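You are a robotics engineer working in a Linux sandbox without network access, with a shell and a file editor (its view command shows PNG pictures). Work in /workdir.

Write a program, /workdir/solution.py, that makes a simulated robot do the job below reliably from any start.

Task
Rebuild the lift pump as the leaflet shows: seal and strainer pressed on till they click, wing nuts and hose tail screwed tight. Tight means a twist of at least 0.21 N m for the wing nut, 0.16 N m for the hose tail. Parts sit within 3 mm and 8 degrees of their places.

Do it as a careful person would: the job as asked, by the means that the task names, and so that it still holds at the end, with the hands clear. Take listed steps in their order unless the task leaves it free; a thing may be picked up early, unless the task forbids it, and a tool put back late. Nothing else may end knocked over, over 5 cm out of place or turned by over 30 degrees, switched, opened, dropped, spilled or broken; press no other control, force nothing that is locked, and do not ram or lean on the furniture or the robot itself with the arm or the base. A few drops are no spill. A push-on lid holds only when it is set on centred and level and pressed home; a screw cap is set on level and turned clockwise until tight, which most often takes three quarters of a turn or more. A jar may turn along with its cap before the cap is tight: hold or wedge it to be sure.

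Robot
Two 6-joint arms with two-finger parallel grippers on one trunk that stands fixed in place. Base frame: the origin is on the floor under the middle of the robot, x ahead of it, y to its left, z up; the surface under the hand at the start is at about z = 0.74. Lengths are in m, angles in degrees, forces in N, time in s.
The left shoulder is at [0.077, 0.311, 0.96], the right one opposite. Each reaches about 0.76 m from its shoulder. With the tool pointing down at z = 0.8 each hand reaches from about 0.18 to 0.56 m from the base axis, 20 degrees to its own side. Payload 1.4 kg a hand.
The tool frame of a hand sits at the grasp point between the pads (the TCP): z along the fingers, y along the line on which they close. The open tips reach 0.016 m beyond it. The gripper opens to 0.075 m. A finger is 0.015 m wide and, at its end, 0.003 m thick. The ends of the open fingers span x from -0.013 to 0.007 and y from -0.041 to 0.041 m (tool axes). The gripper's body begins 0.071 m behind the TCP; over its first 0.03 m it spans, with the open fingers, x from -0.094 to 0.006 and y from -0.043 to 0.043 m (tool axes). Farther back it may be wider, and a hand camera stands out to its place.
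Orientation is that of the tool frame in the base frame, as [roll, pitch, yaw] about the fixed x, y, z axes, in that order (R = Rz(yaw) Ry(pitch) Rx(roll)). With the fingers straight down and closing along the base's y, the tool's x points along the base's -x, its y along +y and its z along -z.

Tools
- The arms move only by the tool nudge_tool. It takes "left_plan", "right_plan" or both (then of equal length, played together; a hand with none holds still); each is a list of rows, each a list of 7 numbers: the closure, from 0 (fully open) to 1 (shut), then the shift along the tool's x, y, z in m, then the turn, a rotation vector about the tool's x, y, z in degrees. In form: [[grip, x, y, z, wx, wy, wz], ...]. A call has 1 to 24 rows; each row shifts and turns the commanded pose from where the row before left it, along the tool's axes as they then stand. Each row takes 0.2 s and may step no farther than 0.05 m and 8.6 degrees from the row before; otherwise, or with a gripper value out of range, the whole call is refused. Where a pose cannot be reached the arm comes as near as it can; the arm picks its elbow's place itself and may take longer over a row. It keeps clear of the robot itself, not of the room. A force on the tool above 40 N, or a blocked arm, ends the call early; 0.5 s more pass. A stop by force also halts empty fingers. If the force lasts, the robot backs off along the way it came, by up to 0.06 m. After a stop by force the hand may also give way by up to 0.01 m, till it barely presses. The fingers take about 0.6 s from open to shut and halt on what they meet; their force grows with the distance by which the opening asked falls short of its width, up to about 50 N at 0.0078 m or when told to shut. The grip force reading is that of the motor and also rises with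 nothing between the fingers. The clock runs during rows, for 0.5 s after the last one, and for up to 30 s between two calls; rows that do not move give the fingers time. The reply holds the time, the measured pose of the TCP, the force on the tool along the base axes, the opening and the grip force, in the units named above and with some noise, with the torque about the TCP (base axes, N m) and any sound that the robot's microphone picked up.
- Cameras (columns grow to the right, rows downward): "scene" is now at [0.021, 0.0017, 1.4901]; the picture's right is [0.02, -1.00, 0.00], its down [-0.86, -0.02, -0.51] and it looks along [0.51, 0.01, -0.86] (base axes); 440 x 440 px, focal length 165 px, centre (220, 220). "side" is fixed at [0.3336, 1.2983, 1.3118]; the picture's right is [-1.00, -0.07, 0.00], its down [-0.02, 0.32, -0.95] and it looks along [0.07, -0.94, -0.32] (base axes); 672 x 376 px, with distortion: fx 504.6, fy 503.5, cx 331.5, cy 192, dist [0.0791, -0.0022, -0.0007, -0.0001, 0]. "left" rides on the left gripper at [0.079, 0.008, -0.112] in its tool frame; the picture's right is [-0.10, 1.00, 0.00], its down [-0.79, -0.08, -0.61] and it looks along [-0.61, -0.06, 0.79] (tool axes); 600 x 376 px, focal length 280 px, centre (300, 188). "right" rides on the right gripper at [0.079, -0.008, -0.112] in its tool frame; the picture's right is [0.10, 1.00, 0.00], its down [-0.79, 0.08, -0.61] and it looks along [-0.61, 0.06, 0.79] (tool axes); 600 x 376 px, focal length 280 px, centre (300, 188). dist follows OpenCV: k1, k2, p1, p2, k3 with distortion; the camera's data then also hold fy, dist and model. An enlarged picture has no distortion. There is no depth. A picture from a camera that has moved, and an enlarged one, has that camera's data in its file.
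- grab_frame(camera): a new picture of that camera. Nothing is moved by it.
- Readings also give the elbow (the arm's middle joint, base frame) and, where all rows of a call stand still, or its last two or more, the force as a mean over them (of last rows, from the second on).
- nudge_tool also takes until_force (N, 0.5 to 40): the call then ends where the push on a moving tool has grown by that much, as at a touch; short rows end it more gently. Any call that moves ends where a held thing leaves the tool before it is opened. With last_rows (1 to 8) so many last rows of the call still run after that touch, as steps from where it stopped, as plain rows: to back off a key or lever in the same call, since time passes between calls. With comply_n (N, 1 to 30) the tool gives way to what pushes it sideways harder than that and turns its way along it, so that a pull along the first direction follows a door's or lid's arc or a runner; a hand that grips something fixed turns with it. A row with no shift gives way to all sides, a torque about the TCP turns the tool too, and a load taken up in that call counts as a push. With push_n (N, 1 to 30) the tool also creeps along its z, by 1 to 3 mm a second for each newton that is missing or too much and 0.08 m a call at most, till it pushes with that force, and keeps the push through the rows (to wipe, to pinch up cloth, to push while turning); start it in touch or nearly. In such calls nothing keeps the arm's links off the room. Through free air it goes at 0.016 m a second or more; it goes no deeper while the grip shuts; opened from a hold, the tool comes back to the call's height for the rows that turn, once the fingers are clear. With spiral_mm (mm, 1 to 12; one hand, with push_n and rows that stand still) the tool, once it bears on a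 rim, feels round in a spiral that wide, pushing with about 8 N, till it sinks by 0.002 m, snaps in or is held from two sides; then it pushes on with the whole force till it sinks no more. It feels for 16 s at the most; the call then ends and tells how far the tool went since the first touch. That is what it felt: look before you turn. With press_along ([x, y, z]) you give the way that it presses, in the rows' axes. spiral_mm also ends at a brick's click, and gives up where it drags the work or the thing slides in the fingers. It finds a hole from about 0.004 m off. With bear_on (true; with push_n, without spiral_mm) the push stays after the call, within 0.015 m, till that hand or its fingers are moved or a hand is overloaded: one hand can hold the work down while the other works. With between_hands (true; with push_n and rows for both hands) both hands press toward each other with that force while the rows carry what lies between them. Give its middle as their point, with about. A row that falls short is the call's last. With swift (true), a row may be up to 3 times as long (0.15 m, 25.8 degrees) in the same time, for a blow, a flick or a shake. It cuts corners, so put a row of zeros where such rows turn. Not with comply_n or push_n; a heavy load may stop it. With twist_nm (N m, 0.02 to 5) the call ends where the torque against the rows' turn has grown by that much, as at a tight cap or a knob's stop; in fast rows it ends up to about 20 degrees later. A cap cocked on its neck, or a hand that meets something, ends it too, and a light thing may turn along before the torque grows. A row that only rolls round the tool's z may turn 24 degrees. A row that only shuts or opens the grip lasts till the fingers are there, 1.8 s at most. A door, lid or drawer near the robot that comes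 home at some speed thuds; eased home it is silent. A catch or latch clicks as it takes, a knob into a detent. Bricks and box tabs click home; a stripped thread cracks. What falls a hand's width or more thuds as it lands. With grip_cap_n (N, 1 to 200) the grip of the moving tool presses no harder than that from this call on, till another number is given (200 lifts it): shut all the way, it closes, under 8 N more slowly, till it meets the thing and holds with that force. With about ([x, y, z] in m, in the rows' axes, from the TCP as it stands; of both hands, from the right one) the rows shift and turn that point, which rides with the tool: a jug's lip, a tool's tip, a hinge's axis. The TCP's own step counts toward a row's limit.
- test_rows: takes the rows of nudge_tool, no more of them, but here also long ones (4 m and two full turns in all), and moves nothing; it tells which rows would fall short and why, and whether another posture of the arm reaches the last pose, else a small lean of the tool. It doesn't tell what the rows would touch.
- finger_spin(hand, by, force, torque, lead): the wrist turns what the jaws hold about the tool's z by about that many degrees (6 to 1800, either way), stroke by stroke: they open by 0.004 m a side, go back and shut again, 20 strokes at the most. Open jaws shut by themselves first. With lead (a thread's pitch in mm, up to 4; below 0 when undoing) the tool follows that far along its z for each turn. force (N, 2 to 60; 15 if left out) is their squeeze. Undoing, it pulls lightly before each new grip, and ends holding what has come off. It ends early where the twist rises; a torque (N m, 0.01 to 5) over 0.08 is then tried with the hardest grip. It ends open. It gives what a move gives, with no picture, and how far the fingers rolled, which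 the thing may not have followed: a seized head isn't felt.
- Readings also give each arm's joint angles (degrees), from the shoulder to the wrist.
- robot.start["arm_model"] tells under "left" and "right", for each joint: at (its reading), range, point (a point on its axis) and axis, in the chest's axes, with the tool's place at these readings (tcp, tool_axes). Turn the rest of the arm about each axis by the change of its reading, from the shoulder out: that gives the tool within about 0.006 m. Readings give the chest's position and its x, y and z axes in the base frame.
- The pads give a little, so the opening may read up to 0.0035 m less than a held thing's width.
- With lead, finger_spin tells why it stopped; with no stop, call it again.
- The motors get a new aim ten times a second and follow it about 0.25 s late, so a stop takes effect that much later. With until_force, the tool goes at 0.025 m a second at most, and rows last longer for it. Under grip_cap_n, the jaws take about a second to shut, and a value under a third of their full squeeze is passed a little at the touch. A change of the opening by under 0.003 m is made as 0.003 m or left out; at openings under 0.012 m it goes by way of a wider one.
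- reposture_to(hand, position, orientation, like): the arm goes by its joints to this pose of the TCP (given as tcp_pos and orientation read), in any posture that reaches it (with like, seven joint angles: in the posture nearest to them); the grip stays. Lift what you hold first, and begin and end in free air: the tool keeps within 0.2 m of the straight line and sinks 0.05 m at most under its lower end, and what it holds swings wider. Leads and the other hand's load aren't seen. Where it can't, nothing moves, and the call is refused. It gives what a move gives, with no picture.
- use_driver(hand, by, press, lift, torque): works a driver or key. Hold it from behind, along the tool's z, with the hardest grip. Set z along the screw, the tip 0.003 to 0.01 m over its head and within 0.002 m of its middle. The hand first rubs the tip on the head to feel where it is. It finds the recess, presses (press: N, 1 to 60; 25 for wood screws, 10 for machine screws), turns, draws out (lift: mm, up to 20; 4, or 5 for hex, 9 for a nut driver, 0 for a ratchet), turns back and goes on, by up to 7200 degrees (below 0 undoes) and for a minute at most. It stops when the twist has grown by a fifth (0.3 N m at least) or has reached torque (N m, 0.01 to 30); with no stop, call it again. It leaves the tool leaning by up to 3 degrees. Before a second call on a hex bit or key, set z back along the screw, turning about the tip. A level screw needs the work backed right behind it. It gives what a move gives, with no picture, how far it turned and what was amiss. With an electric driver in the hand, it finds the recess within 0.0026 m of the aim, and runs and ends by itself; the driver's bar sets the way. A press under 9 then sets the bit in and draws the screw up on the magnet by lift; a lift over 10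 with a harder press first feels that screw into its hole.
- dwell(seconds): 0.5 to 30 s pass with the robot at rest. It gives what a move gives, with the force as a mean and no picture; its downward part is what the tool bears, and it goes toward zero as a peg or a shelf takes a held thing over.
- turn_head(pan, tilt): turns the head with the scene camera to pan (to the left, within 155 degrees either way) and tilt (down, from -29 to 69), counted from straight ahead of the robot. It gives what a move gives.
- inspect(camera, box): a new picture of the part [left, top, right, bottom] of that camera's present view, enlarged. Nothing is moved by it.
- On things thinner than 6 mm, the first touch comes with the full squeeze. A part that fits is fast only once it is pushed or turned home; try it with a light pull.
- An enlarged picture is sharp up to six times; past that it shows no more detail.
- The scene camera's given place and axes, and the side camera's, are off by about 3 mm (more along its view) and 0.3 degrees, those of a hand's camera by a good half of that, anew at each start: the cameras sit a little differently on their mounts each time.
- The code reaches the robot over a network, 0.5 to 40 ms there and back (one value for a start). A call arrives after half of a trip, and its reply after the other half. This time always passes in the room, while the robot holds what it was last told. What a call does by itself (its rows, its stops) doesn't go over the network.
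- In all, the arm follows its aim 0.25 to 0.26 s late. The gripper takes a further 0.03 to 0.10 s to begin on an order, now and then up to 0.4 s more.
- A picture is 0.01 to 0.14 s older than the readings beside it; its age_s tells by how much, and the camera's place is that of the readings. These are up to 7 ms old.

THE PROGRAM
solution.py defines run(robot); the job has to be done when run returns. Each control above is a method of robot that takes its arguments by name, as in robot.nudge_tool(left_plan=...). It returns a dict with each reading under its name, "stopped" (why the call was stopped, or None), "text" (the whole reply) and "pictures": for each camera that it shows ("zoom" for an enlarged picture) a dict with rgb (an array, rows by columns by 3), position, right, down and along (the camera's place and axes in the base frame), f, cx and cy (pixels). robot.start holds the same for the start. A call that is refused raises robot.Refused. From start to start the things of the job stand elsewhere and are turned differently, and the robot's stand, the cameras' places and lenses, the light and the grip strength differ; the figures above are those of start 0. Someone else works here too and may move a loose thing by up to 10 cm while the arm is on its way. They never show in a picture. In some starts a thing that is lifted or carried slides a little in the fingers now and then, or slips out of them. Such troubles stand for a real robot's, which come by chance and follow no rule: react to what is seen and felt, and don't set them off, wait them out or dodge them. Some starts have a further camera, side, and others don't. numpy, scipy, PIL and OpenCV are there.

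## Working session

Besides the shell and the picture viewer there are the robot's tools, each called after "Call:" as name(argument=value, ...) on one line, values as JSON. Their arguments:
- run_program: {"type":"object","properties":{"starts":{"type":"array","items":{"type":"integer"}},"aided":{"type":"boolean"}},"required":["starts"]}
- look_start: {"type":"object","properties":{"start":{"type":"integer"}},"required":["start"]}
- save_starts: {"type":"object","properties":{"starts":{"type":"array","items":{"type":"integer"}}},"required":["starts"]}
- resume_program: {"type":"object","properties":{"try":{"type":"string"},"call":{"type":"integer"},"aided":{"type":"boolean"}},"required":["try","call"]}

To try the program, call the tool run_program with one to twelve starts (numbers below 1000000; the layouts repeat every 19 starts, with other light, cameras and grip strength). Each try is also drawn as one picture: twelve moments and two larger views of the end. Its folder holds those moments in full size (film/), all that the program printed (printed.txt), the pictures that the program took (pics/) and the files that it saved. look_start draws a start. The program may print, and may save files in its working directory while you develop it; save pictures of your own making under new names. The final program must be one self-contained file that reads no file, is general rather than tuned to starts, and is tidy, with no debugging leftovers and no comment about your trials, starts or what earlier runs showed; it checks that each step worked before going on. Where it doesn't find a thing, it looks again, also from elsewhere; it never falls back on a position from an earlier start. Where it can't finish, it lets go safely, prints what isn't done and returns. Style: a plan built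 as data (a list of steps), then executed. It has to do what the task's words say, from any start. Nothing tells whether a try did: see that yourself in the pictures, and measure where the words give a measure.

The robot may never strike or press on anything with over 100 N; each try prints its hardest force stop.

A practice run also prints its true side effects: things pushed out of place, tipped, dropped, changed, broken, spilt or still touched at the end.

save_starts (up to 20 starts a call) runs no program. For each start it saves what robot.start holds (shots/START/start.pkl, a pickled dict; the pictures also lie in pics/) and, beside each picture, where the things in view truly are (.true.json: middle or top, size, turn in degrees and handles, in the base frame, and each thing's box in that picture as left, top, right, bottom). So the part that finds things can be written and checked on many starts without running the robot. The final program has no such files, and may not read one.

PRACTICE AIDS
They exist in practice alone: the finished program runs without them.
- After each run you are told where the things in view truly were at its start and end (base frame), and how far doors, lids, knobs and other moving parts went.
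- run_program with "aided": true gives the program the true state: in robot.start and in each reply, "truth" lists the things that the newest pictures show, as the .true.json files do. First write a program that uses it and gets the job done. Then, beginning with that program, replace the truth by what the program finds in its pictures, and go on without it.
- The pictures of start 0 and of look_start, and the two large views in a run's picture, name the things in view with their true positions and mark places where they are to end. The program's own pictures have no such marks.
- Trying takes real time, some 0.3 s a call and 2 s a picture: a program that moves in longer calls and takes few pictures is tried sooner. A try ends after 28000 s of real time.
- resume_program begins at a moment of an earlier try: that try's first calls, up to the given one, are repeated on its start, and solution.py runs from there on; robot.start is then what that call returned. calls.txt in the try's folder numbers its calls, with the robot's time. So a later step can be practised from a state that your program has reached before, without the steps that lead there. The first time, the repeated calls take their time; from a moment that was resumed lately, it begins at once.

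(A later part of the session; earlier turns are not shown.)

```bash
cd /workdir && cat dev/find.py dev/vis.py dev/harness.py
```

```text
# ---------------------------------------------------------------- finding things

def overview(robot):
    """The scene camera's view of the table, put together from enlarged pieces."""
    wide = robot.grab_frame(camera='scene')['pictures']['scene']
    at, size, side, zoom = camera_pose(wide), np.array(wide['rgb'].shape[1::-1]), 88, 5
    corners = Picture(wide, at).project(grid((190, 800), (-480, 480), [TABLE_TOP]).reshape(-1, 3))
    low, high = np.clip([corners.min(0), corners.max(0)], 0, size).astype(int)
    count = np.minimum(np.ceil((high - low) / side).astype(int), size // side)
    left, top = np.minimum(low, size - side * count).tolist()

    def piece(u, v):
        rgb = robot.inspect(camera='scene', box=[u, v, u + side, v + side])['pictures']['zoom']['rgb']
        exposure = wide['rgb'][v:v + side, u:u + side].mean((0, 1)) / (rgb.mean((0, 1)) + 0.01)
        return cv2.resize(rgb, (zoom * side, zoom * side)) * exposure

    rgb = np.vstack([np.hstack([piece(left + side * i, top + side * j) for i in range(count[0])]) for j in range(count[1])])
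    return Picture(dict(rgb=rgb, f=zoom * wide['f'], cx=zoom * (wide['cx'] - left), cy=zoom * (wide['cy'] - top)), at)


def find_board(picture, others):
    """The kit's pose in the overview."""
    guesses = [pose((x, 0, BOARD_TOP)) @ spin(a) for x in (340, 440, 540) for a in (-12, -6, 0, 6, 12)]
    fits = []
    for _, T, guess in search(picture.shrunk(4), KIT, guesses, 36)[:3]:
        T = pose(picture.on_level(picture.project(T[:3, 3]), BOARD_TOP), guess[:3, :3])
        fits.append(fit([picture], KIT, T, T, spread((20, 20, 5), (0.5, 0.5, 5)), others, (24, 16, 10, 6, 4, 3)))
    best = max(fits, key=lambda result: result.share, default=None)
    if best is None or best.share < 0.4:
        raise Trouble('the kit is not to be seen')
    return best.T


def wood_colour(picture, board, others=()):
    X = apply(board, grid(range(-115, 116, 10), range(-280, 281, 10), [0]).reshape(-1, 3))
    X = X[picture.contains(X) & ~picture.hidden(X, [(PUMP, board), *others])]
    return np.median(picture.sample(picture.project(X)[None])[0], 0)


def likeness(bench, picture, part, others):
    """How much each pixel has the part's colour and not the ground's; nothing where other things are known to be."""
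    tint, shade = picture.tint(picture.smooth), np.log((picture.smooth[..., 1] + 4) / (picture.wood[1] + 4))
    ground = 3.3
    for end in (np.array([0.27, -0.22]), bench.table_tint):
        along = np.clip(tint @ end / (end @ end), 0, 1.1)
        ground = np.minimum(ground, norm(tint - along[..., None] * end) / 0.045)
    like = 0.5 + 0.5 * np.tanh((ground ** 2 - norm((tint - part.tint) / part.tint_spread) ** 2) / 4)
    like *= np.clip(0.5 + 4 * np.minimum(shade - part.shades[0], part.shades[1] - shade), 0, 1)
    v, u = np.nonzero(like > 0.05)
    X = picture.on_level(np.c_[u, v], TABLE_TOP)
    known = np.zeros(like.shape, np.uint8)
    known[v, u] = ~bench.on_table(X - 10 * EX) | picture.hidden(X, others) | (bench.from_clutter(X) < 3)
    return np.where(cv2.dilate(known, np.ones((3, 3))), 0, like).astype(np.float32)


def may_lean(bench, part, T):
    ring = bench.ground([apply(T, part.middle) + polar(part.radius + 3, a) for a in range(0, 360, 20)])
    return np.ptp(ring) > 1


def touch_down(bench, part, T, eye):
    """T slid along the line of sight till the part just touches what it lies on."""
    slides = np.arange(-12, 12.1, 0.75)[:, None] * unit(apply(T, part.middle) - eye)
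    P = apply(T, part.points[::2]) + slides[:, None]
    gaps = bench.gaps(P.reshape(-1, 3)).reshape(len(slides), -1).min(1)
    return shifted(T, slides[(np.abs(gaps) + 0.1 * norm(slides)).argmin()])


def ways_to_lie(bench, picture, part, pixel):
    """Poses that a part may have whose middle shows at the pixel."""
    def lying(R, level):
        T = shifted(part.standing(R), level * EZ)
        middle = apply(T, part.middle)
        return shifted(T, picture.on_level(pixel, middle[2]) - middle)

    rests = [(rot(EZ * yaw) @ rot(EX * tilt) @ rot(EZ * roll), roll)
             for tilt, roll, _ in part.rests for yaw in range(0, 360 if tilt % 180 else part.period, 15)]
    middle = picture.on_level(pixel, TABLE_TOP + 15)
    ring = np.array([polar(part.radius + 3, a) for a in range(0, 360, 20)])
    heights = bench.ground(middle + np.vstack([ring, 0.4 * ring, 0 * EZ]))
    poses = [lying(R, level) for level in np.unique(heights) for R, _ in rests]
    if np.ptp(heights) > 5:
        edge = np.cross(unit((heights[:len(ring)] > heights.min()) @ ring + 1e-6 * EX), EZ)
        poses += [lying(rot(edge * lean) @ R, heights.min())
                  for lean in range(15, int(1500 / part.radius), 15) for R, roll in rests if not roll]
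    return poses


def read_marks(picture, part, T):
    """Of the poses that show the same outline as T, the one that the impeller's flat or the strainer's slots bear out."""
    def brightness(at, P):
        return np.log(picture.sample(picture.project(apply(at, P))[None])[0].sum(1) + 12)

    if part is IMPELLER:
        flat = grid((-1, 0, 1), [-3.5], [15]).reshape(-1, 3)
        return max((T @ spin(a) for a in range(0, 360, 60)), key=lambda at: brightness(at, flat).sum())
    if part is STRAINER and abs(T[2, 2]) > 0.7:
        flip = turned(np.eye(4), part.middle, 180 * EX)
        T = T if T[2, 2] > 0 else T @ flip
        ring = np.abs(np.fft.rfft(brightness(T, [polar(10, a, 22) for a in range(0, 360, 5)])))
        return T if ring[12] > 3 * np.median(ring[8:17]) + 0.3 else T @ flip
    return T


class Sighting:
    """A pose of a part, with how well its edges (share) and its colour (overlap) bear it out."""

    def __init__(self, T, share=0.0, overlap=0.0, score=-1.0):
        self.T, self.share, self.overlap, self.score = T, share, overlap, score
        self.merit = share + overlap


def identify(bench, picture, part, guesses, reach, others):
    """The best Sighting of a part within reach (mm) of the guessed poses."""
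    best, middle = Sighting(guesses[0]), apply(guesses[0], part.middle)
    if not picture.contains(middle):
        return best
    picture, scale = picture.cut(middle, 1.3 * part.radius + reach), picture.scale(middle)
    small = picture.shrunk(int(np.clip(round(part.radius * scale / 16), 1, 6)))
    like = likeness(bench, small, part, others)
    paint, others = (1.35 * like - 0.35) / 300, [*others, (BOARD, bench.board)]
    reaches = [int(np.clip(r * scale, 3, 14)) for r in (2.5, 1.8, 1.2, 0.7, 0.5)]

    def covered(T):
        uv, inside = small.silhouette(part, T)
        return uv[inside]

    def oddness(T):
        """What speaks against a pose: that the part leans, hovers or is sunk into the kit."""
        ground = bench.gaps(apply(T, part.points[::3])).min()
        return min(0.15, part.leans(T[2, :3]).min() / 120) + np.clip(0.06 * (abs(ground) - 2.5), 0, 0.2)

    found, eye = [], picture.at[:3, 3]
    for score, T, guess in search(small, part.shape, guesses, reach * small.scale(middle), others, paint, covered)[:60]:
        ray, start = apply(T, part.middle) - eye, apply(guess, part.middle) - eye
        level = ray * (1, 1, 100)
        T = shifted(guess, ray * (level @ start) / (level @ ray) - start)
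        found.append((oddness(T) - score, T))
    for _, T in sorted(found, key=lambda match: match[0])[:8]:
        lean = 1 if abs(T[2, 2]) > 0.99 else 4
        if may_lean(bench, part, T):
            T = fit([picture], part.shape, T, T, spread((10, 10, 4), (15, 15, 30)), others, reaches[:4]).T
            T, lean = touch_down(bench, part, T, eye), 5
        doubt = spread((10, 10, 0.8), (lean, lean, 30)) + spread(0, (0, 0, 8), T[:3, :3])
        result = fit([picture], part.shape, T, T, doubt, others, reaches)
        uv, inside = small.silhouette(part, result.T)
        values = ndimage.map_coordinates(like, uv[:, ::-1].T, order=1)
        inside &= ~small.hidden(small.on_level(uv, apply(result.T, part.middle)[2]), others)
        inside &= bench.from_clutter(small.on_level(uv, TABLE_TOP)) > 3
        overlap = values[inside].sum() / (inside.sum() + values[~inside].sum() + 5)
        score = (1.35 * values[inside] - 0.35).sum() / 300 + result.share * result.count / (result.count + 20) - oddness(result.T)
        if score > best.score:
            best = Sighting(result.T, result.share, overlap, score)
    return best


def blobs(bench, picture, part, others):
    """Pixels at which much of a part's colour is gathered, the strongest first."""
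    scale = picture.scale(picture.on_level(picture.size / 2, BOARD_TOP))
    small = picture.shrunk(max(1, int(scale * 2.5)))
    radius = part.radius * scale * small.f / picture.f
    mass = cv2.GaussianBlur(likeness(bench, small, part, others), (0, 0), 0.55 * radius, borderType=cv2.BORDER_CONSTANT)
    v, u = np.nonzero((mass == ndimage.maximum_filter(mass, int(1.5 * radius))) & (mass > 0.06))
    return (np.c_[u, v][np.argsort(-mass[v, u])] - small.c) * picture.f / small.f + picture.c


def spot(bench, picture, part, others, pixels):
    """Sightings of a kind of part, lying in any way, at the pixels; the surest first."""
    def seen_as(kind, pixel):
        return identify(bench, picture, kind, ways_to_lie(bench, picture, kind, pixel), 0.5 * kind.radius, others)

    found = []
    for pixel in pixels:
        sighting = seen_as(part, pixel)
        if sighting.merit > 0.4 and (part not in LOOKALIKES or seen_as(LOOKALIKES[part], pixel).merit < sighting.merit + 0.05):
            found.append(sighting)
    return sorted(found, key=lambda sighting: -sighting.merit)


def trace(picture, part, guesses, reach, doubt, others):
    """The best Fit of a part's edges alone, within reach (mm) of the guessed poses."""
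    middle = apply(guesses[0], part.middle)
    small = picture.shrunk(int(np.clip(picture.scale(middle) / 2.5, 1, 4)))
    found = search(small, part.shape, guesses, reach * small.scale(middle), others)[:3]
    fits = [fit([picture], part.shape, T, guess, doubt, others) for _, T, guess in found]
    return max(fits, key=lambda result: result.share * result.count / (result.count + 20), default=Fit(guesses[0]))


# ---------------------------------------------------------------- pictures and model fitting

class Picture:
    """An image with its pinhole model; at is the camera's pose, and wood the colour that the board has in it."""

    def __init__(self, shot, at, wood=None):
        self.f, self.c, self.at, self.wood = shot['f'], np.array([shot['cx'], shot['cy']]) - 0.5, at, wood
        self.smooth = cv2.GaussianBlur(shot['rgb'].astype(np.float32), (0, 0), 0.8)

    @property
    def size(self):
        return np.array(self.smooth.shape[1::-1])

    def but(self, **changes):
        twin = copy.copy(self)
        vars(twin).update(changes)
        return twin

    def shrunk(self, k):
        w, h = self.size // k
        small = cv2.resize(self.smooth[:h * k, :w * k], (w, h), interpolation=cv2.INTER_AREA)
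        return self.but(f=self.f / k, c=(self.c + 0.5) / k - 0.5, smooth=small)

    def cut(self, point, radius):
        """The part of it that shows a ball."""
        middle, half = np.clip(self.project(point), 0, self.size), 1.2 * radius * self.scale(point) + 12
        low, high = np.maximum(middle - half, 0).astype(int), (middle + half).astype(int)
        return self.but(c=self.c - low, smooth=self.smooth[low[1]:high[1], low[0]:high[0]])

    def scale(self, point):
        return self.f / max(self.local(point)[2], 50)

    def local(self, X):
        return (X - self.at[:3, 3]) @ self.at[:3, :3]

    def project(self, X):
        X = self.local(X)
        return self.f * X[..., :2] / np.maximum(X[..., 2:], 1.0) + self.c

    def ray(self, uv):
        return (uv - self.c) / self.f @ self.at[:3, :2].T + self.at[:3, 2]

    def on_level(self, uv, z):
        """The points at the height z that the pixels uv show."""
        ray = self.ray(uv)
        return self.at[:3, 3] + ray * (z - self.at[2, 3]) / np.minimum(ray[..., 2:], -0.05)

    def contains(self, X, margin=3):
        uv = self.project(X)
        return (self.local(X)[..., 2] > 30) & np.all((uv > margin) & (uv < self.size - 1 - margin), -1)

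    def sample(self, uv):
        uv = uv.astype(np.float32)
        return cv2.remap(self.smooth, uv[..., 0], uv[..., 1], cv2.INTER_LINEAR, borderMode=cv2.BORDER_REPLICATE)

    def tint(self, rgb):
        """Red and blue against green, counted from the wood's."""
        level = np.log((rgb + 4) / (self.wood + 4))
        return level[..., ::2] - level[..., 1:2]

    def hidden(self, X, others):
        hidden = np.zeros(len(X), bool)
        for shape, T in others:
            hidden |= shape.hides(X, self.at[:3, 3], T)
        return hidden

    def silhouette(self, part, T):
        """Pixels of a grid over a part, and which of them it covers."""
        middle = apply(T, part.middle)
        steps = np.linspace(-1.25, 1.25, 27) * part.radius * self.scale(middle)
        uv = self.project(middle) + grid(steps, steps).reshape(-1, 2)
        return uv, self.hidden(self.at[:3, 3] + 2000 * self.ray(uv), [(part.shape, T)])

    def outline(self, shape, T, others=(), spacing=7):
        """The shape's visible edge points (own frame) and their normals in the image."""
        eye = (inv(T) @ self.at)[:3, 3]
        P, D = shape.visible_edges(eye, max(0.4, spacing * norm(eye) / self.f), lambda P: self.contains(apply(T, P)))
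        free = ~self.hidden(apply(T, P), others)
        P, D = P[free], D[free]
        t = unit(self.project(apply(T, P + 0.01 * D)) - self.project(apply(T, P)))
        return P, t[:, ::-1] * [-1, 1]

    def edges_near(self, uv, n, reach):
        """Offsets along the normals n, and strengths, of the three best edges within reach."""
        s = np.arange(-reach - 2, reach + 3)
        line = uv[:, None] + s[:, None] * n[:, None]
        side = 1.5 * (n[:, ::-1] * [-1, 1])[:, None]
        colour = (self.sample(line) + self.sample(line + side) + self.sample(line - side)) / 3
        slope = norm(colour[:, 2:] - colour[:, :-2]) / 2
        a, b, c = slope[:, :-2], slope[:, 1:-1], slope[:, 2:]
        peak = np.where((b > a) & (b >= c), b, 0)
        offset = s[2:-2] + 0.5 * (a - c) / np.minimum(a - 2 * b + c, -1e-6)
        best = np.argsort(-peak * np.exp(-0.5 * (s[2:-2] / reach) ** 2), 1)[:, :3]
        level = np.take_along_axis(norm(colour[:, 2:-2]), best, 1)
        return np.take_along_axis(offset, best, 1), np.take_along_axis(peak, best, 1) / (1.5 + 0.012 * level)

    def responses(self):
        """Edge response across eight directions."""
        gy, gx = np.gradient(np.log(cv2.GaussianBlur(self.smooth, (0, 0), 0.7) + 25), axis=(0, 1))
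        xx, xy, yy = (gx * gx).sum(2), (gx * gy).sum(2), (gy * gy).sum(2)
        maps = []
        for a in np.arange(8) * np.pi / 8:
            across = xx * np.cos(a) ** 2 + 2 * xy * np.cos(a) * np.sin(a) + yy * np.sin(a) ** 2
            m = np.maximum(across / (xx + yy + 1e-9) - 0.4, 0) ** 2 / 0.36 * np.tanh(np.sqrt(xx + yy) / 0.07)
            maps.append(cv2.GaussianBlur(m, (0, 0), 0.8))
        maps = np.array(maps)
        return maps - maps.mean(0)


def search(picture, shape, guesses, reach, others=(), paint=None, covered=None):
    """Slide each guessed pose over the picture by up to reach pixels; (score, pose, guess), best first.

    The score counts edges and, if given, the values of the image paint at the pixels covered(pose).
    """
    r = int(reach) + 1
    maps = [*picture.responses(), np.zeros(picture.size[::-1]) if paint is None else paint]
    windows = np.lib.stride_tricks.sliding_window_view(np.pad(maps, ((0, 0), (r, r), (r, r))), (2 * r + 1,) * 2, (1, 2))

    def total(layer, uv):
        u, v = np.clip(np.round(uv), 0, picture.size - 1).astype(int).T
        return windows[layer, v, u].sum(0)

    found = []
    for T in guesses:
        P, n = picture.outline(shape, T, others, spacing=3)
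        if len(P) < 8:
            continue
        direction = np.round(np.arctan2(n[:, 1], n[:, 0]) / (np.pi / 8)).astype(int) % 8
        score = total(direction, picture.project(apply(T, P))) / (len(P) + 10)
        if paint is not None:
            score += total(8, covered(T))
        v, u = np.unravel_index(score.argmax(), score.shape)
        centre = picture.project(apply(T, P.mean(0)))
        a, b = picture.ray(centre), picture.ray(centre + (u - r, v - r))
        found.append((score[v, u], turned(T, picture.at[:3, 3], rotvec(rot_onto(a, b))), T))
    return sorted(found, key=lambda x: -x[0])


class Fit:
    """Result of fit(): the pose, what the pictures tell about it, and how well they agree."""

    def __init__(self, T, info=np.zeros((6, 6)), share=0.0, count=0):
        self.T, self.info, self.share, self.count = T, info, share, count


def fit(pictures, shape, T, mean, cov, others=(), reaches=(12, 8, 5, 3, 3)):
    """Pose of shape from its edges in the pictures, from T on, under a Gaussian prior."""
    prior = np.linalg.inv(cov)
    info, share, count = np.zeros((6, 6)), 0.0, 0
    for reach in reaches:
        seen = []
        for picture in pictures:
            P, n = picture.outline(shape, T, others)
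            if len(P):
                uv = picture.project(apply(T, P))
                offset, strength = picture.edges_near(uv, n, reach)
                seen.append((picture, P, n, (uv * n).sum(1)[:, None] + offset, strength))
        count = sum(len(s[1]) for s in seen)
        if count < 12:
            return Fit(mean)
        for width in np.array([0.6, 0.45, 0.33, 0.25]) * reach:
            info, pull, agree = np.zeros((6, 6)), np.zeros(6), 0.0
            for picture, P, n, target, strength in seen:
                X = apply(T, P)
                miss = target - (picture.project(X) * n).sum(1)[:, None]
                weight = np.tanh(strength / 2) ** 2 / (1 + (miss / width) ** 2) ** 2
                best = weight.argmax(1)[:, None]
                miss, weight = np.take_along_axis(miss, best, 1)[:, 0], np.take_along_axis(weight, best, 1)[:, 0]
                C = picture.local(X)
                g = (picture.f / C[:, 2:] * np.c_[n, -(n * C[:, :2]).sum(1) / C[:, 2]]) @ picture.at[:3, :3].T
                J = np.c_[g, np.radians(np.cross(X - T[:3, 3], g))]
                trust = 1 / (1.0 + len(P) / 100)
                info += trust * (J.T * weight) @ J
                pull += trust * (J.T * weight) @ miss
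                agree += weight.sum()
            T = moved(T, np.linalg.solve(info + prior, pull + prior @ gap(T, mean)))
            share = agree / count
    return Fit(T, info, share, count)


def spread(shift, turn, R=np.eye(3)):
    """Covariance of a pose from standard deviations along and about the axes R."""
    cov = np.zeros((6, 6))
    cov[:3, :3] = R @ np.diag(np.square(np.ones(3) * shift)) @ R.T
    cov[3:, 3:] = R @ np.diag(np.square(np.ones(3) * turn)) @ R.T
    return cov


# ======================= development harness (not part of the final program)
import pickle, io, time as _time, sys as _sys, traceback as _tb, base64, zlib
np.set_printoptions(precision=2, suppress=True, linewidth=200)
_LOG = open('log.txt', 'w'); _T0 = _time.time(); _N = [0]; _NOW = [0.0]; _CALLS = [0]; _LAST = {}; _DEPTH = [0]
def log(*a):
    print('[%4d %6.1f %4.0f]' % (_CALLS[0], _NOW[0], _time.time() - _T0), ' ' * _DEPTH[0], *a, file=_LOG); _LOG.flush()
def tl(T): return 'p %s yaw %.0f tilt %.0f side %.0f' % (T[:3, 3].round(1), bearing(np.cross(T[:3, 1], EZ)), tool_tilt(T), np.degrees(np.arcsin(T[2, 1])))
def th(t): return '%s mid %s tilt %.0f yaw %.0f' % (t.part.name, t.middle.round(1), angle_between(t.T[:3, 2], EZ), bearing(t.T[:3, 0]))
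def overlay(name, p, items, others=(), extra=None):
    im = np.clip(p.smooth, 0, 255).astype(np.uint8)[:, :, ::-1].copy()
    for k, (shape, T) in enumerate(items):
        P, n = p.outline(shape, T, others, spacing=6)
        for u in p.project(apply(T, P)):
            cv2.circle(im, tuple(np.round(u * 16).astype(int)), 9, [(255, 0, 255), (0, 255, 0), (255, 255, 0), (0, 0, 255)][k % 4], -1, cv2.LINE_AA, 4)
    _N[0] += 1; fn = 'o%03d_%s' % (_N[0], name.replace(' ', '')); cv2.imwrite(fn + '.jpg', im)
    shot = dict(f=p.shot['f'], cx=p.shot['cx'], cy=p.shot['cy'], jpg=cv2.imencode('.jpg', np.clip(p.shot['rgb'], 0, 255).astype(np.uint8)[:, :, ::-1], [1, 96, cv2.IMWRITE_JPEG_SAMPLING_FACTOR, cv2.IMWRITE_JPEG_SAMPLING_FACTOR_444])[1])
    open(fn + '.pkl', 'wb').write(dumps(dict(shot=shot, at=p.at, wood=p.wood, T=[T for _, T in items], extra=extra)))
    return fn
_pi = Picture.__init__
def _pinit(self, shot, at, wood=None):
    _pi(self, shot, at, wood); self.shot = shot
Picture.__init__ = _pinit
class Spy:
    def __init__(self, robot): self._r = robot; self.start = robot.start; self.Refused = robot.Refused; self.truth = robot.start.get('truth')
    def __getattr__(self, name):
        f = getattr(self._r, name)
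        def call(**k):
            r = f(**k); _CALLS[0] += 1; _NOW[0] = r.get('time_s', _NOW[0]); self.last = r
            if r.get('truth'): self.truth = r['truth']
            odd = [l for l in r['text'].split('\n') if not l.startswith(('stops so far', 'time_s', 'left_', 'right_', 'chest', 'head', 'left joints', 'right joints'))]
            if name not in ('grab_frame', 'inspect') and odd or r['stopped'] or r.get('heard'):
                log('   <%s %s> %s' % (name, {a: b for a, b in k.items() if 'plan' not in a and a not in ('position', 'orientation')}, ' | '.join(odd)[:300]))
            return r
        return call
def true_of(robot, part):
    return [((np.array(t['centre']) * 1000).round(0).tolist(), t['yaw'], t['tilt']) for t in robot.truth or [] if NAMES.get(t['name']) is part]
def _keep(name):
    f = globals()[name]
    def g(*a, **k):
        _LAST[name] = r = f(*a, **k); _LAST.setdefault('all' + name, []).append(r); del _LAST['all' + name][:-4]; return r
    globals()[name] = g
for _n in ('fit', 'identify', 'trace', 'overview'): _keep(_n)
def _wrap(cls, name, before=None, after=None):
    f = getattr(cls, name)
    def g(self, *a, **k):
        ctx = before(self, *a, **k) if before else None
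        _DEPTH[0] += 1
        try: r = f(self, *a, **k)
        except Exception as e:
            _DEPTH[0] -= 1
            if not getattr(e, 'logged', 0): e.logged = 1; log('!!', name, type(e).__name__, e)
            raise
        _DEPTH[0] -= 1
        if after: after(self, r, ctx, *a, **k)
        return r
    setattr(cls, name, g)
_wrap(Arm, 'look', None, lambda s, r, c, *a, **k: _LAST.update(pic=r))
_wrap(Arm, 'learn', lambda s, *a, **k: s.tool(), lambda s, r, c, pics, shape, T, place, others=(), **k: log('learn', s.hand, r, '%.2f n%d' % (_LAST['fit'].share, _LAST['fit'].count), gap(c, s.tool()), 'q3 %.0f' % s.q[2], overlay('learn', pics[-1].but(at=place(s.error)), [(shape, T)], others) if not r or norm(gap(c, s.tool())[:3]) > 2.5 else ''))
_wrap(Arm, 'settle', lambda s, *a, **k: _CALLS[0], lambda s, r, c, T, *a, **k: log('settle', gap(T, s.tool()), 'tries', _CALLS[0] - c))
_wrap(Arm, 'grip', None, lambda s, r, c, o, *a, **k: log('grip', s.hand, '%.1f -> %.1f' % (o, s.opening)) if o < 13 else None)
_wrap(Crew, 'travel', lambda s, arm, T: log('travel', arm.hand, tl(T)))
def _surveyed(s, r, c):
    log('SURVEY board', s.bench.board[:3, 3], '%.1f' % bearing(s.bench.board[:3, 0]), overlay('survey', _LAST['overview'], [(t.part.shape, t.T) for t in s.bench.loose]))
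    for t in s.bench.loose: log('    ', th(t))
    log('    runners-up', [(t.part.name, t.middle.round()) for t in s.runners_up])
_wrap(Crew, 'survey', None, _surveyed)
def _sighted(s, r, c, arm, thing, reach, anyhow=False):
    log('sight', r, th(thing), 'moved', gap(c, thing.T), [('%.2f/%.2f/%.2f' % (x.share, x.overlap, x.score)) for x in _LAST['allidentify'][-1 - anyhow:]], true_of(s.robot, thing.part) if anyhow else '',
        overlay('sight' + thing.part.name, _LAST['pic'], [(thing.part.shape, thing.T)], s.occluders(arm), dict(bench=s.bench, part=thing.part, T=c, tool=arm.tool(), opening=arm.opening) if anyhow or not r else None))
_wrap(Crew, 'sight', lambda s, arm, thing, *a, **k: thing.T, _sighted)
def _held(s, r, c, arm, *a, **k):
    h = arm.held
    log('held', r, h.part.name, '%.2f' % _LAST['trace'].share, gap(c, h.T), 'open %.1f' % arm.opening, 'world', th(Thing(h.part, arm.tool() @ h.T)), true_of(s.robot, h.part) if a else '', overlay('held' + h.part.name, _LAST['pic'].but(at=arm.mount()), [(h.part.shape, h.T)], [(hand_shape(arm.opening), np.eye(4))], dict(before=c, opening=arm.opening, grasp=h.grasp)))
_wrap(Crew, 'sight_held', lambda s, arm, *a, **k: arm.held.T, _held)
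_wrap(Crew, 'locate', lambda s, part: log('LOCATE', part.name))
_choose = next_move
def next_move(*a, **k):
    t = _time.time(); m = _choose(*a, **k)
    log('choose', m and (m.arm.hand, tl(m.start), 'w %.0f/%.0f' % (m.grasp.width, m.opening), m.grasp.spot, 'direct' if m.direct else 'detour', 'rough' * (m.grasp not in m.grasp.part.grasps), 'c%.0f %.1fs' % (m.cost, _time.time() - t))); return m
_wrap(Job, 'take', lambda s, thing, move: log('TAKE', th(thing)))
_wrap(Job, 'set_down', lambda s, arm: log('SET DOWN'), lambda s, r, c, arm: log('set down', th(s.bench.loose[0])))
_wrap(Job, 'put_on', lambda s, arm, step: log('PUT ON'))
_wrap(Job, 'feel_in', lambda s, *a: _CALLS[0], lambda s, r, c, arm, T: log('feel_in', r, gap(T, arm.tool())[:3], 'calls', _CALLS[0] - c, 'F', s.robot.last[arm.hand + '_wrist_force']))
_wrap(Job, 'start_thread', None, lambda s, r, c, arm, step, T: log('started', tl(T), '->', tl(arm.tool()), 'z %.1f' % ((arm.tool() @ arm.held.T)[2, 3] - BOARD_TOP)))
_wrap(Job, 'find_on_seat', None, lambda s, r, c, arm, step: log('on seat', step.part.name, bool(r), '%.2f' % _LAST['trace'].share, gap(s.seat(step), _LAST['trace'].T), tl(arm.tool())[-26:], [t for t in true_of(s.robot, step.part) if norm(np.array(t[0]) - s.seat(step)[:3, 3]) < 30], overlay('seat', _LAST['pic'], [(step.part.shape, _LAST['trace'].T)], s.occluders(arm) + [(PUMP, s.bench.board)])))
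_wrap(Job, 'press', lambda s, step, thing, most: log('PRESS', most), lambda s, r, c, *a: log('pressed', r.heard))
_wrap(Job, 'screw', lambda s, step, thing: log('SCREW'))
_wrap(Job, 'tighten', lambda s, *a: _LAST.update(tight=1), lambda s, r, c, *a: (_LAST.update(tight=0), log('tighten', r)))
_wrap(Arm, 'run', None, lambda s, r, c, *a, **k: log('   lag %.2f twist %.2f open %.1f wring %.2f' % ((s.aim - s.q)[5], s.twist, s.opening, s.wringing())) if _LAST.get('tight') else None)
_wrap(Job, 'recover', lambda s: (_LAST.update(tight=0), log('RECOVER')))
def _step(s, step, again):
    log('STEP', 10 - len(s.todo), step.part.name, 'again', again); checkpoint(s, '%d_%d' % (10 - len(s.todo), again))
_wrap(Job, 'carry_out', _step)
class _P(pickle.Pickler):
    def persistent_id(self, o):
        if isinstance(o, Spy): return ('robot',)
        if isinstance(o, Part): return ('part', PARTS.index(o))
        if isinstance(o, Step): return ('step', [x is o for x in PLAN].index(True))
        if isinstance(o, type) and globals().get(o.__name__) is o and o.__module__ == Job.__module__: return ('class', o.__name__)
        if isinstance(o, np.ndarray) and o.ndim == 3 and o.size > 3e5: return ('zeros', o.shape)
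def dumps(o):
    b = io.BytesIO(); _P(b).dump(o); return b.getvalue()
def checkpoint(job, name):
    open('ck_%s.pkl' % name, 'wb').write(dumps(dict(calls=_CALLS[0], job=job)))
def dev_run(robot, main, seconds):
    dog = watchdog(seconds); robot = Spy(robot)
    try:
        if BLOB:
            st = loads(zlib.decompress(base64.b64decode(BLOB)), robot); _CALLS[0] = st['calls']; job = st['job']
            job.get_ready = lambda again: None
        else: job = Job(robot)
        main(job)
    except Exception: log(_tb.format_exc()); print(_tb.format_exc()[-600:])
    log('END'); dog.cancel()
```

```bash
cd /workdir && cat dev/geo.py dev/kin.py dev/off.py dev/truth.py dev/dog.py dev/full.py; cat t44.py; cat lg.sh; sed -n 240,258p dev/job.py
```

```text
import collections
import contextlib
import copy
import functools

import cv2
import numpy as np
from scipy import ndimage
from scipy.spatial import ConvexHull
from scipy.spatial.transform import Rotation

EX, EY, EZ = np.eye(3)


# ---------------------------------------------------------------- poses (mm, degrees)

def rot(vec):
    """Rotation matrix of a rotation vector in degrees."""
    return cv2.Rodrigues(np.radians(np.asarray(vec, float)))[0]


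def rotvec(R):
    return np.degrees(Rotation.from_matrix(R).as_rotvec())


def pose(p=(0, 0, 0), R=None):
    T = np.eye(4)
    T[:3, 3] = p
    if R is not None:
        T[:3, :3] = R
    return T


def spin(angle):
    return pose(R=rot(EZ * angle))


def turned(T, centre, vec):
    """T turned by the rotation vector vec about the point centre."""
    return pose(centre, rot(vec)) @ pose(-centre) @ T


def inv(T):
    return pose(-T[:3, :3].T @ T[:3, 3], T[:3, :3].T)


def apply(T, P):
    return np.asarray(P, float) @ T[:3, :3].T + T[:3, 3]


def grid(*axes):
    """Points at all combinations of the values along the axes."""
    return np.stack(np.meshgrid(*axes, indexing='ij'), -1).astype(float)


def shifted(T, d):
    return pose(T[:3, 3] + d, T[:3, :3])


def moved(T, d):
    """T shifted by d[:3] and turned by d[3:] about its own origin, both along the outer axes."""
    return pose(T[:3, 3] + d[:3], rot(d[3:]) @ T[:3, :3])


def gap(A, B):
    """The d for which moved(A, d) is B."""
    return np.r_[B[:3, 3] - A[:3, 3], rotvec(B[:3, :3] @ A[:3, :3].T)]


def norm(v):
    return np.linalg.norm(v, axis=-1)


def unit(v):
    return v / np.maximum(norm(v), 1e-12)[..., None]


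def wrap(angle, period=360.0):
    return (angle + period / 2) % period - period / 2


def polar(r, angle, z=0.0):
    return np.array([r * np.cos(np.radians(angle)), r * np.sin(np.radians(angle)), z])


def bearing(v):
    return np.degrees(np.arctan2(v[1], v[0]))


def angle_between(a, b):
    return np.degrees(np.arccos(np.clip(unit(a) @ unit(b), -1, 1)))


def rot_onto(a, b):
    """The smallest rotation that takes the direction a to b."""
    return rot(unit(np.cross(a, b) + 1e-9 * EX) * angle_between(a, b))


# ---------------------------------------------------------------- solids

class Lathe:
    """Solid of revolution about a vertical axis; the profile (r, z) runs anticlockwise."""

    def __init__(self, profile, at=(0, 0), rings=None):
        self.a = np.array(profile, float)
        self.b = np.roll(self.a, -1, 0)
        self.at = np.array([at[0], at[1], 0.0])
        self.rings = range(len(self.a)) if rings is None else rings

    def edges(self, eye, step):
        """Points and tangents along the rims and along the outline seen from eye."""
        e = eye - self.at
        P, D = [], []
        for r, z in self.a[list(self.rings)]:
            if r > 0:
                t = np.linspace(0, 2 * np.pi, max(12, int(2 * np.pi * r / step)), endpoint=False)
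                P.append(np.c_[r * np.cos(t), r * np.sin(t), z + 0 * t])
                D.append(np.c_[-np.sin(t), np.cos(t), 0 * t])
        for (r0, z0), (r1, z1) in zip(self.a, self.b):
            if z1 - z0 > 0.9 and max(r0, r1) > 0:
                c = (r0 + (r1 - r0) / (z1 - z0) * (e[2] - z0)) / max(np.hypot(e[0], e[1]), 1e-6)
                n = max(1, int((z1 - z0) / step))
                s = (np.arange(n)[:, None] + 0.5) / n
                for side in (-1, 1) if abs(c) < 1 else ():
                    t = bearing(e) + side * np.degrees(np.arccos(c))
                    p, q = polar(r0, t, z0), polar(r1, t, z1)
                    P.append(p + s * (q - p))
                    D.append(np.tile(unit(q - p), (n, 1)))
        if not P:
            return np.zeros((0, 3)), np.zeros((0, 3))
        return np.vstack(P) + self.at, np.vstack(D)

    def blocks(self, P, U, near, far):
        """Whether the rays from P along U meet the surface between the distances near and far."""
        P = P - self.at
        hit = np.zeros(len(P), bool)
        uu, pu, pp = (U[:, :2] ** 2).sum(1), (P[:, :2] * U[:, :2]).sum(1), (P[:, :2] ** 2).sum(1)
        with np.errstate(all='ignore'):
            for (r0, z0), (r1, z1) in zip(self.a, self.b):
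                if abs(z1 - z0) < 1e-6:
                    t = (z0 - P[:, 2]) / U[:, 2]
                    r = np.sqrt(pp + 2 * t * pu + t * t * uu)
                    hit |= (t > near) & (t < far) & (r >= min(r0, r1)) & (r <= max(r0, r1))
                elif max(r0, r1) > 0:
                    k = (r1 - r0) / (z1 - z0)
                    m, n = r0 + k * (P[:, 2] - z0), k * U[:, 2]
                    A, B = uu - n * n, pu - m * n
                    root = np.sqrt(B * B - A * (pp - m * m))
                    for t in ((-B - root) / A, (-B + root) / A):
                        z = P[:, 2] + t * U[:, 2]
                        hit |= (t > near) & (t < far) & (z >= min(z0, z1)) & (z <= max(z0, z1))
        return hit

    def distance(self, P):
        """Signed distance, below zero inside."""
        Q = np.c_[norm(P[:, :2] - self.at[:2]) + 1e-9, P[:, 2]][:, None] - self.a
        d = self.b - self.a
        s = np.clip((Q * d).sum(2) / (d * d).sum(1), 0, 1)
        on_axis = (self.a[:, 0] == 0) & (self.b[:, 0] == 0)
        dist = norm(Q - s[..., None] * d)[:, ~on_axis].min(1)
        crosses = (Q[..., 1] >= 0) != (Q[..., 1] >= d[:, 1])
        right = (Q[..., 0] * d[:, 1] - Q[..., 1] * d[:, 0]) * d[:, 1] < 0
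        return np.where((crosses & right).sum(1) % 2, -dist, dist)


class Wire:
    """A line through some corners, which hides nothing."""

    def __init__(self, corners):
        self.corners = np.array(corners, float)
        self.lines = [(i, i + 1) for i in range(len(corners) - 1)]

    def edges(self, eye, step):
        P, D = [np.zeros((0, 3))], [np.zeros((0, 3))]
        for i, j in self.lines:
            p, q = self.corners[i], self.corners[j]
            n = int(norm(q - p) / step + 0.4)
            P.append(p + (np.arange(n)[:, None] + 0.5) / max(n, 1) * (q - p))
            D.append(np.tile(unit(q - p), (n, 1)))
        return np.vstack(P), np.vstack(D)

    def blocks(self, P, U, near, far):
        return np.zeros(len(P), bool)

    def distance(self, P):
        return np.full(len(P), np.inf)


class Convex(Wire):
    """Convex hull of some corners."""

    def __init__(self, corners, drawn=True):
        super().__init__(corners)
        hull = ConvexHull(self.corners)
        self.planes = np.unique(hull.equations.round(6), axis=0)
        self.lines = sorted({tuple(sorted(set(hull.simplices[i]) & set(hull.simplices[j])))
                             for i, near in enumerate(hull.neighbors) for j in near
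                             if drawn and hull.equations[i, :3] @ hull.equations[j, :3] < 0.97})

    def blocks(self, P, U, near, far):
        height, rate = P @ self.planes[:, :3].T + self.planes[:, 3], U @ self.planes[:, :3].T
        t = -height / np.where(np.abs(rate) < 1e-9, 1e-9, rate)
        enter = np.where(rate <= -1e-9, t, near).max(1)
        return np.minimum(np.where(rate > -1e-9, t, np.inf).min(1), far) > np.maximum(enter, near)

    def distance(self, P):
        return (P @ self.planes[:, :3].T + self.planes[:, 3]).max(1)


def box(xs, ys, zs, turn=0.0, drawn=True):
    return Convex(apply(spin(turn), [(x, y, z) for x in xs for y in ys for z in zs]), drawn)


def tube(inner, outer, z0, z1, at=(0, 0)):
    return Lathe([(inner, z0), (outer, z0), (outer, z1), (inner, z1)], at)


class Shape:
    """A union of solids."""

    def __init__(self, *solids):
        self.solids = solids

    def distance(self, P):
        return np.min([s.distance(P) for s in self.solids], 0)

    def hides(self, P, eye, T=np.eye(4)):
        """Whether the shape, at the pose T, stands between the points P and the eye."""
        P, eye = apply(inv(T), P), apply(inv(T), eye)
        U, far = unit(eye - P), norm(eye - P)
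        return np.any([s.blocks(P, U, 0.25, far) for s in self.solids], 0)

    def visible_edges(self, eye, step, wanted=None):
        found = [s.edges(eye, step) for s in self.solids]
        P, D = np.vstack([p for p, _ in found]), np.vstack([d for _, d in found])
        owner = np.repeat(np.arange(len(found)), [len(p) for p, _ in found])
        keep = np.ones(len(P), bool) if wanted is None else wanted(P)
        keep[keep] = ~self.hides(P[keep], eye)
        for i, s in enumerate(self.solids):
            others = keep & (owner != i)
            keep[others] = s.distance(P[others]) > 0.05
        return P[keep], D[keep]


# ---------------------------------------------------------------- arm kinematics

JOINTS = [0, 1, 3, 4, 5, 6]


def camera_pose(shot):
    axes = np.stack([shot['right'], shot['down'], shot['along']], 1)
    return pose(np.array(shot['position']) * 1000, Rotation.from_matrix(axes).as_matrix())


def read_pose(reply, hand):
    R = Rotation.from_euler('xyz', reply[hand + '_orientation'], degrees=True).as_matrix()
    return pose(np.array(reply[hand + '_tcp_pos']) * 1000, R)


def tool_pose(p, yaw, tilt):
    """Fingers down, leaning by tilt toward the bearing yaw, the camera behind them."""
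    return pose(p, rot(EZ * yaw) @ rot(-EY * tilt) @ np.diag([-1.0, 1.0, -1.0]))


class Chain:
    """Kinematics of an arm: a turret, three joints in its plane (as complex numbers), wrist yaw and roll."""

    def __init__(self, start, hand):
        model = start['arm_model'][hand]
        home = np.array(model['at'])[JOINTS]
        points, axes = np.array(model['point'])[JOINTS] * 1000, np.array(model['axis'])[JOINTS]
        self.low, self.high = np.array(model['range'])[JOINTS].T
        self.base = pose(np.array(start['chest position']) * 1000, np.array(start['chest axes']).T) @ pose(points[0])
        wrist = points[5] + axes[5] * ((points[4] - points[5]) @ axes[5])
        x, _, z = apply(spin(-home[0] * axes[0, 2]), np.array([*points[1:4], wrist]) - points[0]).T
        self.shoulder = x[0] + 1j * z[0]
        self.bones = np.diff(x + 1j * z) * np.exp(1j * np.radians(np.cumsum(home[1:4])))
        self.wrist = np.array(model['tool_axes']) @ (wrist - np.array(model['tcp']) * 1000)

    def knuckles(self, q):
        bones = self.bones * np.exp(-1j * np.radians(np.cumsum(q[1:4])))
        return self.shoulder + np.r_[0, np.cumsum(bones)]

    def forward(self, q):
        wrist = self.knuckles(q)[3]
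        R = rot(EY * sum(q[1:4])) @ rot(EX * (q[4] - 90)) @ rot(EZ * q[5])
        return self.base @ spin(q[0]) @ pose((wrist.real, 0, wrist.imag), R) @ pose(-self.wrist)

    def inverse(self, T):
        """Joint angles for one pose or an array of poses; NaN where out of reach."""
        T = inv(self.base) @ T @ pose(self.wrist)
        turret = np.arctan2(T[..., 1, 3], T[..., 0, 3])
        c, s = np.cos(turret)[..., None], np.sin(turret)[..., None]
        X, Y, Z = c * T[..., 0, :] + s * T[..., 1, :], c * T[..., 1, :] - s * T[..., 0, :], T[..., 2, :]
        pitch = np.arctan2(X[..., 2], Z[..., 2]) % (2 * np.pi)
        span = X[..., 3] + 1j * Z[..., 3] - self.shoulder - self.bones[2] * np.exp(-1j * pitch)
        a, b = self.bones[:2]
        with np.errstate(invalid='ignore'):
            upper = np.angle(span) + np.arccos((abs(span) ** 2 + abs(a) ** 2 - abs(b) ** 2) / (2 * abs(span) * abs(a)))
            fore = np.angle(span - abs(a) * np.exp(1j * upper))
            first, second = np.angle(a) - upper, np.angle(b) - fore
            return np.degrees(np.stack([turret, first, second - first, pitch - second,
                                        np.arccos(Y[..., 2]), np.arctan2(Y[..., 0], Y[..., 1])], -1))

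    def leeway(self, q):
        """Degrees to the nearest joint limit, the stretched elbow included."""
        stretched = np.degrees(np.angle(self.bones[1] / self.bones[0]))
        room = np.minimum(q - self.low, self.high - q).min(-1)
        return np.nan_to_num(np.minimum(room, (q[..., 2] - stretched - 15) / 2), nan=-99)

    def load(self, q):
        """Rough torques of gravity about the joints, in N m."""
        T = inv(self.base @ spin(q[0])) @ self.forward(q)
        r = self.knuckles(q).real
        hand = apply(T, (-35, 0, -100))
        masses, reach = np.array([1.5, 1.0, 0.85, 0.75]), np.r_[(r[:-1] + r[1:]) / 2, hand[0]]
        torque = 0.75 * np.cross(hand - (r[3], 0, hand[2]), -EZ)
        return 0.00981 * np.r_[0, [masses[i:] @ (reach[i:] - r[i]) for i in range(3)],
                               torque @ rot(EY * sum(q[1:4]))[:, 0], torque @ T[:3, 2]]
# offline helpers
import pickle, sys, json, glob, time, os
sys.path.insert(0, '/workdir/dev')
for _f in ('geo', 'vis', 'kin', 'models', 'arm', 'plan', 'find', 'job', 'truth'):
    if os.path.exists(f'/workdir/dev/{_f}.py'): exec(compile(open(f'/workdir/dev/{_f}.py').read(), f'/workdir/dev/{_f}.py', 'exec'))
from mont import mont
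np.set_printoptions(precision=2, suppress=True, linewidth=170)
def draw(p, items, scale=1, others=(), spacing=5):
    im = cv2.resize(np.clip(p.smooth, 0, 255).astype(np.uint8)[:, :, ::-1], None, fx=scale, fy=scale, interpolation=cv2.INTER_CUBIC)
    for k, (shape, T) in enumerate(items):
        P, n = p.outline(shape, T, others, spacing=spacing)
        for u in (p.project(apply(T, P)) + 0.5) * scale - 0.5:
            cv2.circle(im, tuple(np.round(u * 16).astype(int)), 10, [(255, 0, 255), (0, 255, 0), (255, 255, 0), (0, 0, 255)][k % 4], -1, cv2.LINE_AA, 4)
    return im
def all_edges(shape, eye, step):
    return np.vstack([s.edges(eye, step)[0] for s in shape.solids])
def fit_params(make, par, groups, free, sigma=1.0, rounds=(6, 4, 3, 2, 2), verbose=True):
    """groups: list of dict(pics, T, others, mean, cov). Joint GN on poses and shape parameters."""
    from scipy.spatial import cKDTree
    par = dict(par); p0 = dict(par); m = len(free)
    for reach in rounds:
        shape = make(**par)
        pert = [make(**{**par, k: par[k] + 1e-4}) for k in free]
        H = np.eye(m) / sigma ** 2; g = np.array([p0[k] - par[k] for k in free]) / sigma ** 2
        back = []; ag = 0; n_all = 0
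        for G in groups:
            T = G['T']; A = np.zeros((6 + m, 6 + m)); b = np.zeros(6 + m)
            for p in G['pics']:
                P, n = p.outline(shape, T, G.get('others', ()), spacing=4)
                if len(P) < 5: continue
                eye = (inv(T) @ p.at)[:3, 3]; step = max(0.4, 4 * norm(eye) / p.f)
                E0 = all_edges(shape, eye, step); idx = cKDTree(E0).query(P)[1]
                X = apply(T, P); uv = p.project(X); C = p.local(X)
                off, st = p.edges_near(uv, n, reach + 1)
                w = np.tanh(st / 2) ** 2 / (1 + (off / (0.45 * reach)) ** 2) ** 2
                bi = w.argmax(1)[:, None]; miss = np.take_along_axis(off, bi, 1)[:, 0]; w = np.take_along_axis(w, bi, 1)[:, 0]
                gg = (p.f / C[:, 2:] * np.c_[n, -(n * C[:, :2]).sum(1) / C[:, 2]]) @ p.at[:3, :3].T
                Js = []
                for s in pert:
                    E1 = all_edges(s, eye, step)
                    d = (E1[idx] - P) if len(E1) == len(E0) else E1[cKDTree(E1).query(P)[1]] - P
                    d[norm(d) > 0.01] = 0
                    Js.append(((d @ T[:3, :3].T) * gg).sum(1) / 1e-4)
                J = np.c_[gg, np.radians(np.cross(X - T[:3, 3], gg)), np.array(Js).T]
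                A += (J.T * w) @ J; b += (J.T * w) @ miss; ag += w.sum(); n_all += len(w)
            pr = np.linalg.inv(G['cov']) if 'cov' in G else np.eye(6) * 0.01
            A[:6, :6] += pr
            if 'mean' in G: b[:6] += pr @ gap(T, G['mean'])
            Ai = np.linalg.inv(A[:6, :6])
            H += A[6:, 6:] - A[6:, :6] @ Ai @ A[:6, 6:]; g += b[6:] - A[6:, :6] @ Ai @ b[:6]
            back.append((G, Ai, A[:6, 6:], b[:6]))
        d = np.linalg.solve(H, g)
        for k, x in zip(free, d): par[k] += x
        for G, Ai, B, b in back: G['T'] = moved(G['T'], Ai @ (b - B @ d))
    if verbose:
        sd = np.sqrt(np.diag(np.linalg.inv(H)))
        print('share %.3f' % (ag / n_all), ', '.join(f'{k}={par[k]:.2f}' + (f'(±{s:.2f})' if s > 0.1 else '') for k, s in zip(free, sd)))
    return par

def load_pic(fn):
    d = loads(open(fn, 'rb').read()); d['shot']['rgb'] = cv2.imdecode(d['shot']['jpg'], 1)[:, :, ::-1].copy()
    return Picture(d['shot'], d['at'], d['wood']), d
def sheet(ims, cols, w, h, fn='/workdir/pics/m.png'):
    ims = [cv2.resize(i, (w, h), interpolation=cv2.INTER_AREA) for i in ims]
    ims += [np.zeros_like(ims[0])] * (-len(ims) % cols)
    cv2.imwrite(fn, np.vstack([np.hstack(ims[i:i + cols]) for i in range(0, len(ims), cols)]))
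def label(im, text, s=0.9):
    im = np.ascontiguousarray(im); cv2.putText(im, text, (5, 28), cv2.FONT_HERSHEY_SIMPLEX, s, (0, 0, 255), 2); return im

def upright(T): return pose(T[:3, 3], rot_onto(T[:3, 2], EZ) @ T[:3, :3])

NAMES = {'shaft seal': SEAL, 'pump impeller': IMPELLER, 'pump gasket': GASKET, 'pump cover': COVER, 'wing nut': NUT, 'inlet strainer': STRAINER, 'valve poppet': POPPET, 'hose tail': TAIL}
import pickle, io
def loads(b, robot=None):
    class U(pickle.Unpickler):
        def persistent_load(self, p):
            k = p[0]
            return robot if k == 'robot' else PARTS[p[1]] if k == 'part' else PARTS[p[1]].grasps[p[2]] if k == 'grasp' else PLAN[p[1]] if k == 'step' else globals()[p[1]] if k == 'class' else np.zeros(p[1], np.uint8)
    return U(io.BytesIO(b)).load()


import os as _os, threading as _th, faulthandler as _fh, sys as _sys
def watchdog(seconds):
    def bite():
        print('WATCHDOG'); _sys.stdout.flush()
        _fh.dump_traceback(open('watchdog.txt', 'w')); _os._exit(3)
    t = _th.Timer(seconds, bite); t.daemon = True; t.start()
    return t
TRIES = 5
def run(robot): dev_run(robot, Job.work, 3400)
import sys; sys.path.insert(0,'/workdir/dev')
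from vw import *
ST = {**pickle.load(open('statesa.pkl','rb')), **pickle.load(open('statesb.pkl','rb'))}
class R: pass
def tl(T): return 'yaw %4.0f tilt %3.0f side %3.0f' % (bearing(np.cross(T[:3, 1], EZ)), tool_tilt(T), np.degrees(np.arcsin(T[2, 1])))
def setup(i):
    r = R(); r.start = pickle.load(open(f'shots/{i}/start.pkl', 'rb')); job = Job(r); S = ST[i]
    b = job.bench = Bench(S['board']); b.table, b.open_ground = S['table'], S['open_ground']; b.loose = [Thing(PARTS[k], T) for k, T in S['loose']]
    return job
def rest(part, T, bench):
    k = part.leans(T[2, :3]).argmin(); tilt = part.rests[k][0]
    ups = part.spins[:, :3, :3] @ rot(EX * tilt)[2]; u = ups[(ups @ T[2, :3]).argmax()]
    w = T[:3, :3] @ u; Rn = rot(unit(np.cross(w, EZ) + 1e-9 * EX) * angle_between(w, EZ)) @ T[:3, :3]
    m = apply(T, part.middle); return shifted(part.standing(Rn), [m[0], m[1], bench.ground(m)[0]])
if __name__ == '__main__':
  for i in [int(a) for a in sys.argv[1].split(',')]:
    job = setup(i); b = job.bench; print('==', i, b.board[:2, 3].round())
    for step in PLAN:
        part = step.part; things = [t for t in b.loose if t.part is part]
        if not things: print('   no', part.name); continue
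        thing = things[0]; line = '  %-9s' % part.name
        try:
          for n in range(5):
            t0 = time.time(); goal, tilts = job.seat(step, step.release), (5, 38) if step.twist else (-30, 75)
            m = next_move(b, job.arms, goal, bool(step.twist), thing)
            if not m: raise Trouble('no move')
            arm = m.arm
            line += ' [t%.0f] %s %s w%.0f+%.0f (%.1f,%.1f) c%.0f %.1fs' % (angle_between(thing.T[:3, 2], EZ), arm.hand[0], tl(m.start), m.grasp.width, m.opening - m.grasp.width, m.grasp.spot[0], 16 - m.grasp.spot[2], m.cost, time.time() - t0)
            arm.held = Thing(part, inv(m.grasp.T), m.grasp); b.loose.remove(thing)
            t0 = time.time()
            T = job.fitting_pose(arm, step) if m.direct else None
            if T is not None: line += ' => %s %.1fs' % (tl(T), time.time() - t0); break
            T = set_down_pose(b, arm, lambda t: choose(b, job.arms, goal, bool(step.twist), t, tries=200)); P = T @ arm.held.T
            line += ' %s-> down tilt %.0f lean %.0f %.1fs\n           ' % ('NOFIT' if m.direct else '', tool_tilt(T), angle_between(P[:3, 2], EZ), time.time() - t0)
            thing = Thing(part, part.settled(P)); b.loose.insert(0, thing)
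        except Trouble as e: line += ' TROUBLE %s' % e; b.loose = [t for t in b.loose if t is not thing]
        for a in job.arms: a.held = None
        b.built.append(Thing(part, job.seat(step)))
        print(line)
#!/bin/bash
# lg.sh run_dir from_call to_call [grep -v pattern]
awk -v a=$2 -v b=$3 '{n=substr($0,2,4)+0; if (n>=a && n<=b) print}' $1/log.txt | grep -v "${4:-travel\|learn.*True}" | sed -E 's/^\[ *([0-9]+) +[0-9.]+ +[0-9]+\]/\1/; s/\[\(\[.*\)\]//; s/  +/ /g; s/wing nut/nut/g; s/array//g; s/ o([0-9]+)_[a-z]*/ o\1/' | cut -c1-${W:-200}

# ---------------------------------------------------------------- the assembly

class Job(Crew):
    def seat(self, step, height=None):
        return self.bench.board @ pose((*step.place, height or step.seat))

    def errand(self):
        """What the planner needs to know of the present step."""
        step = self.todo[0]
        return self.bench, self.arms, self.seat(step, step.release), bool(step.twist)

    def reach_for(self, thing):
        """Bring an open hand over the thing, ready for the Move that is returned."""
        move = next_move(*self.errand(), thing)
        for _ in range(4):
            if not move:
                raise Trouble('the %s cannot be got at' % thing.part.name)
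            move.arm.grip(move.opening)
```

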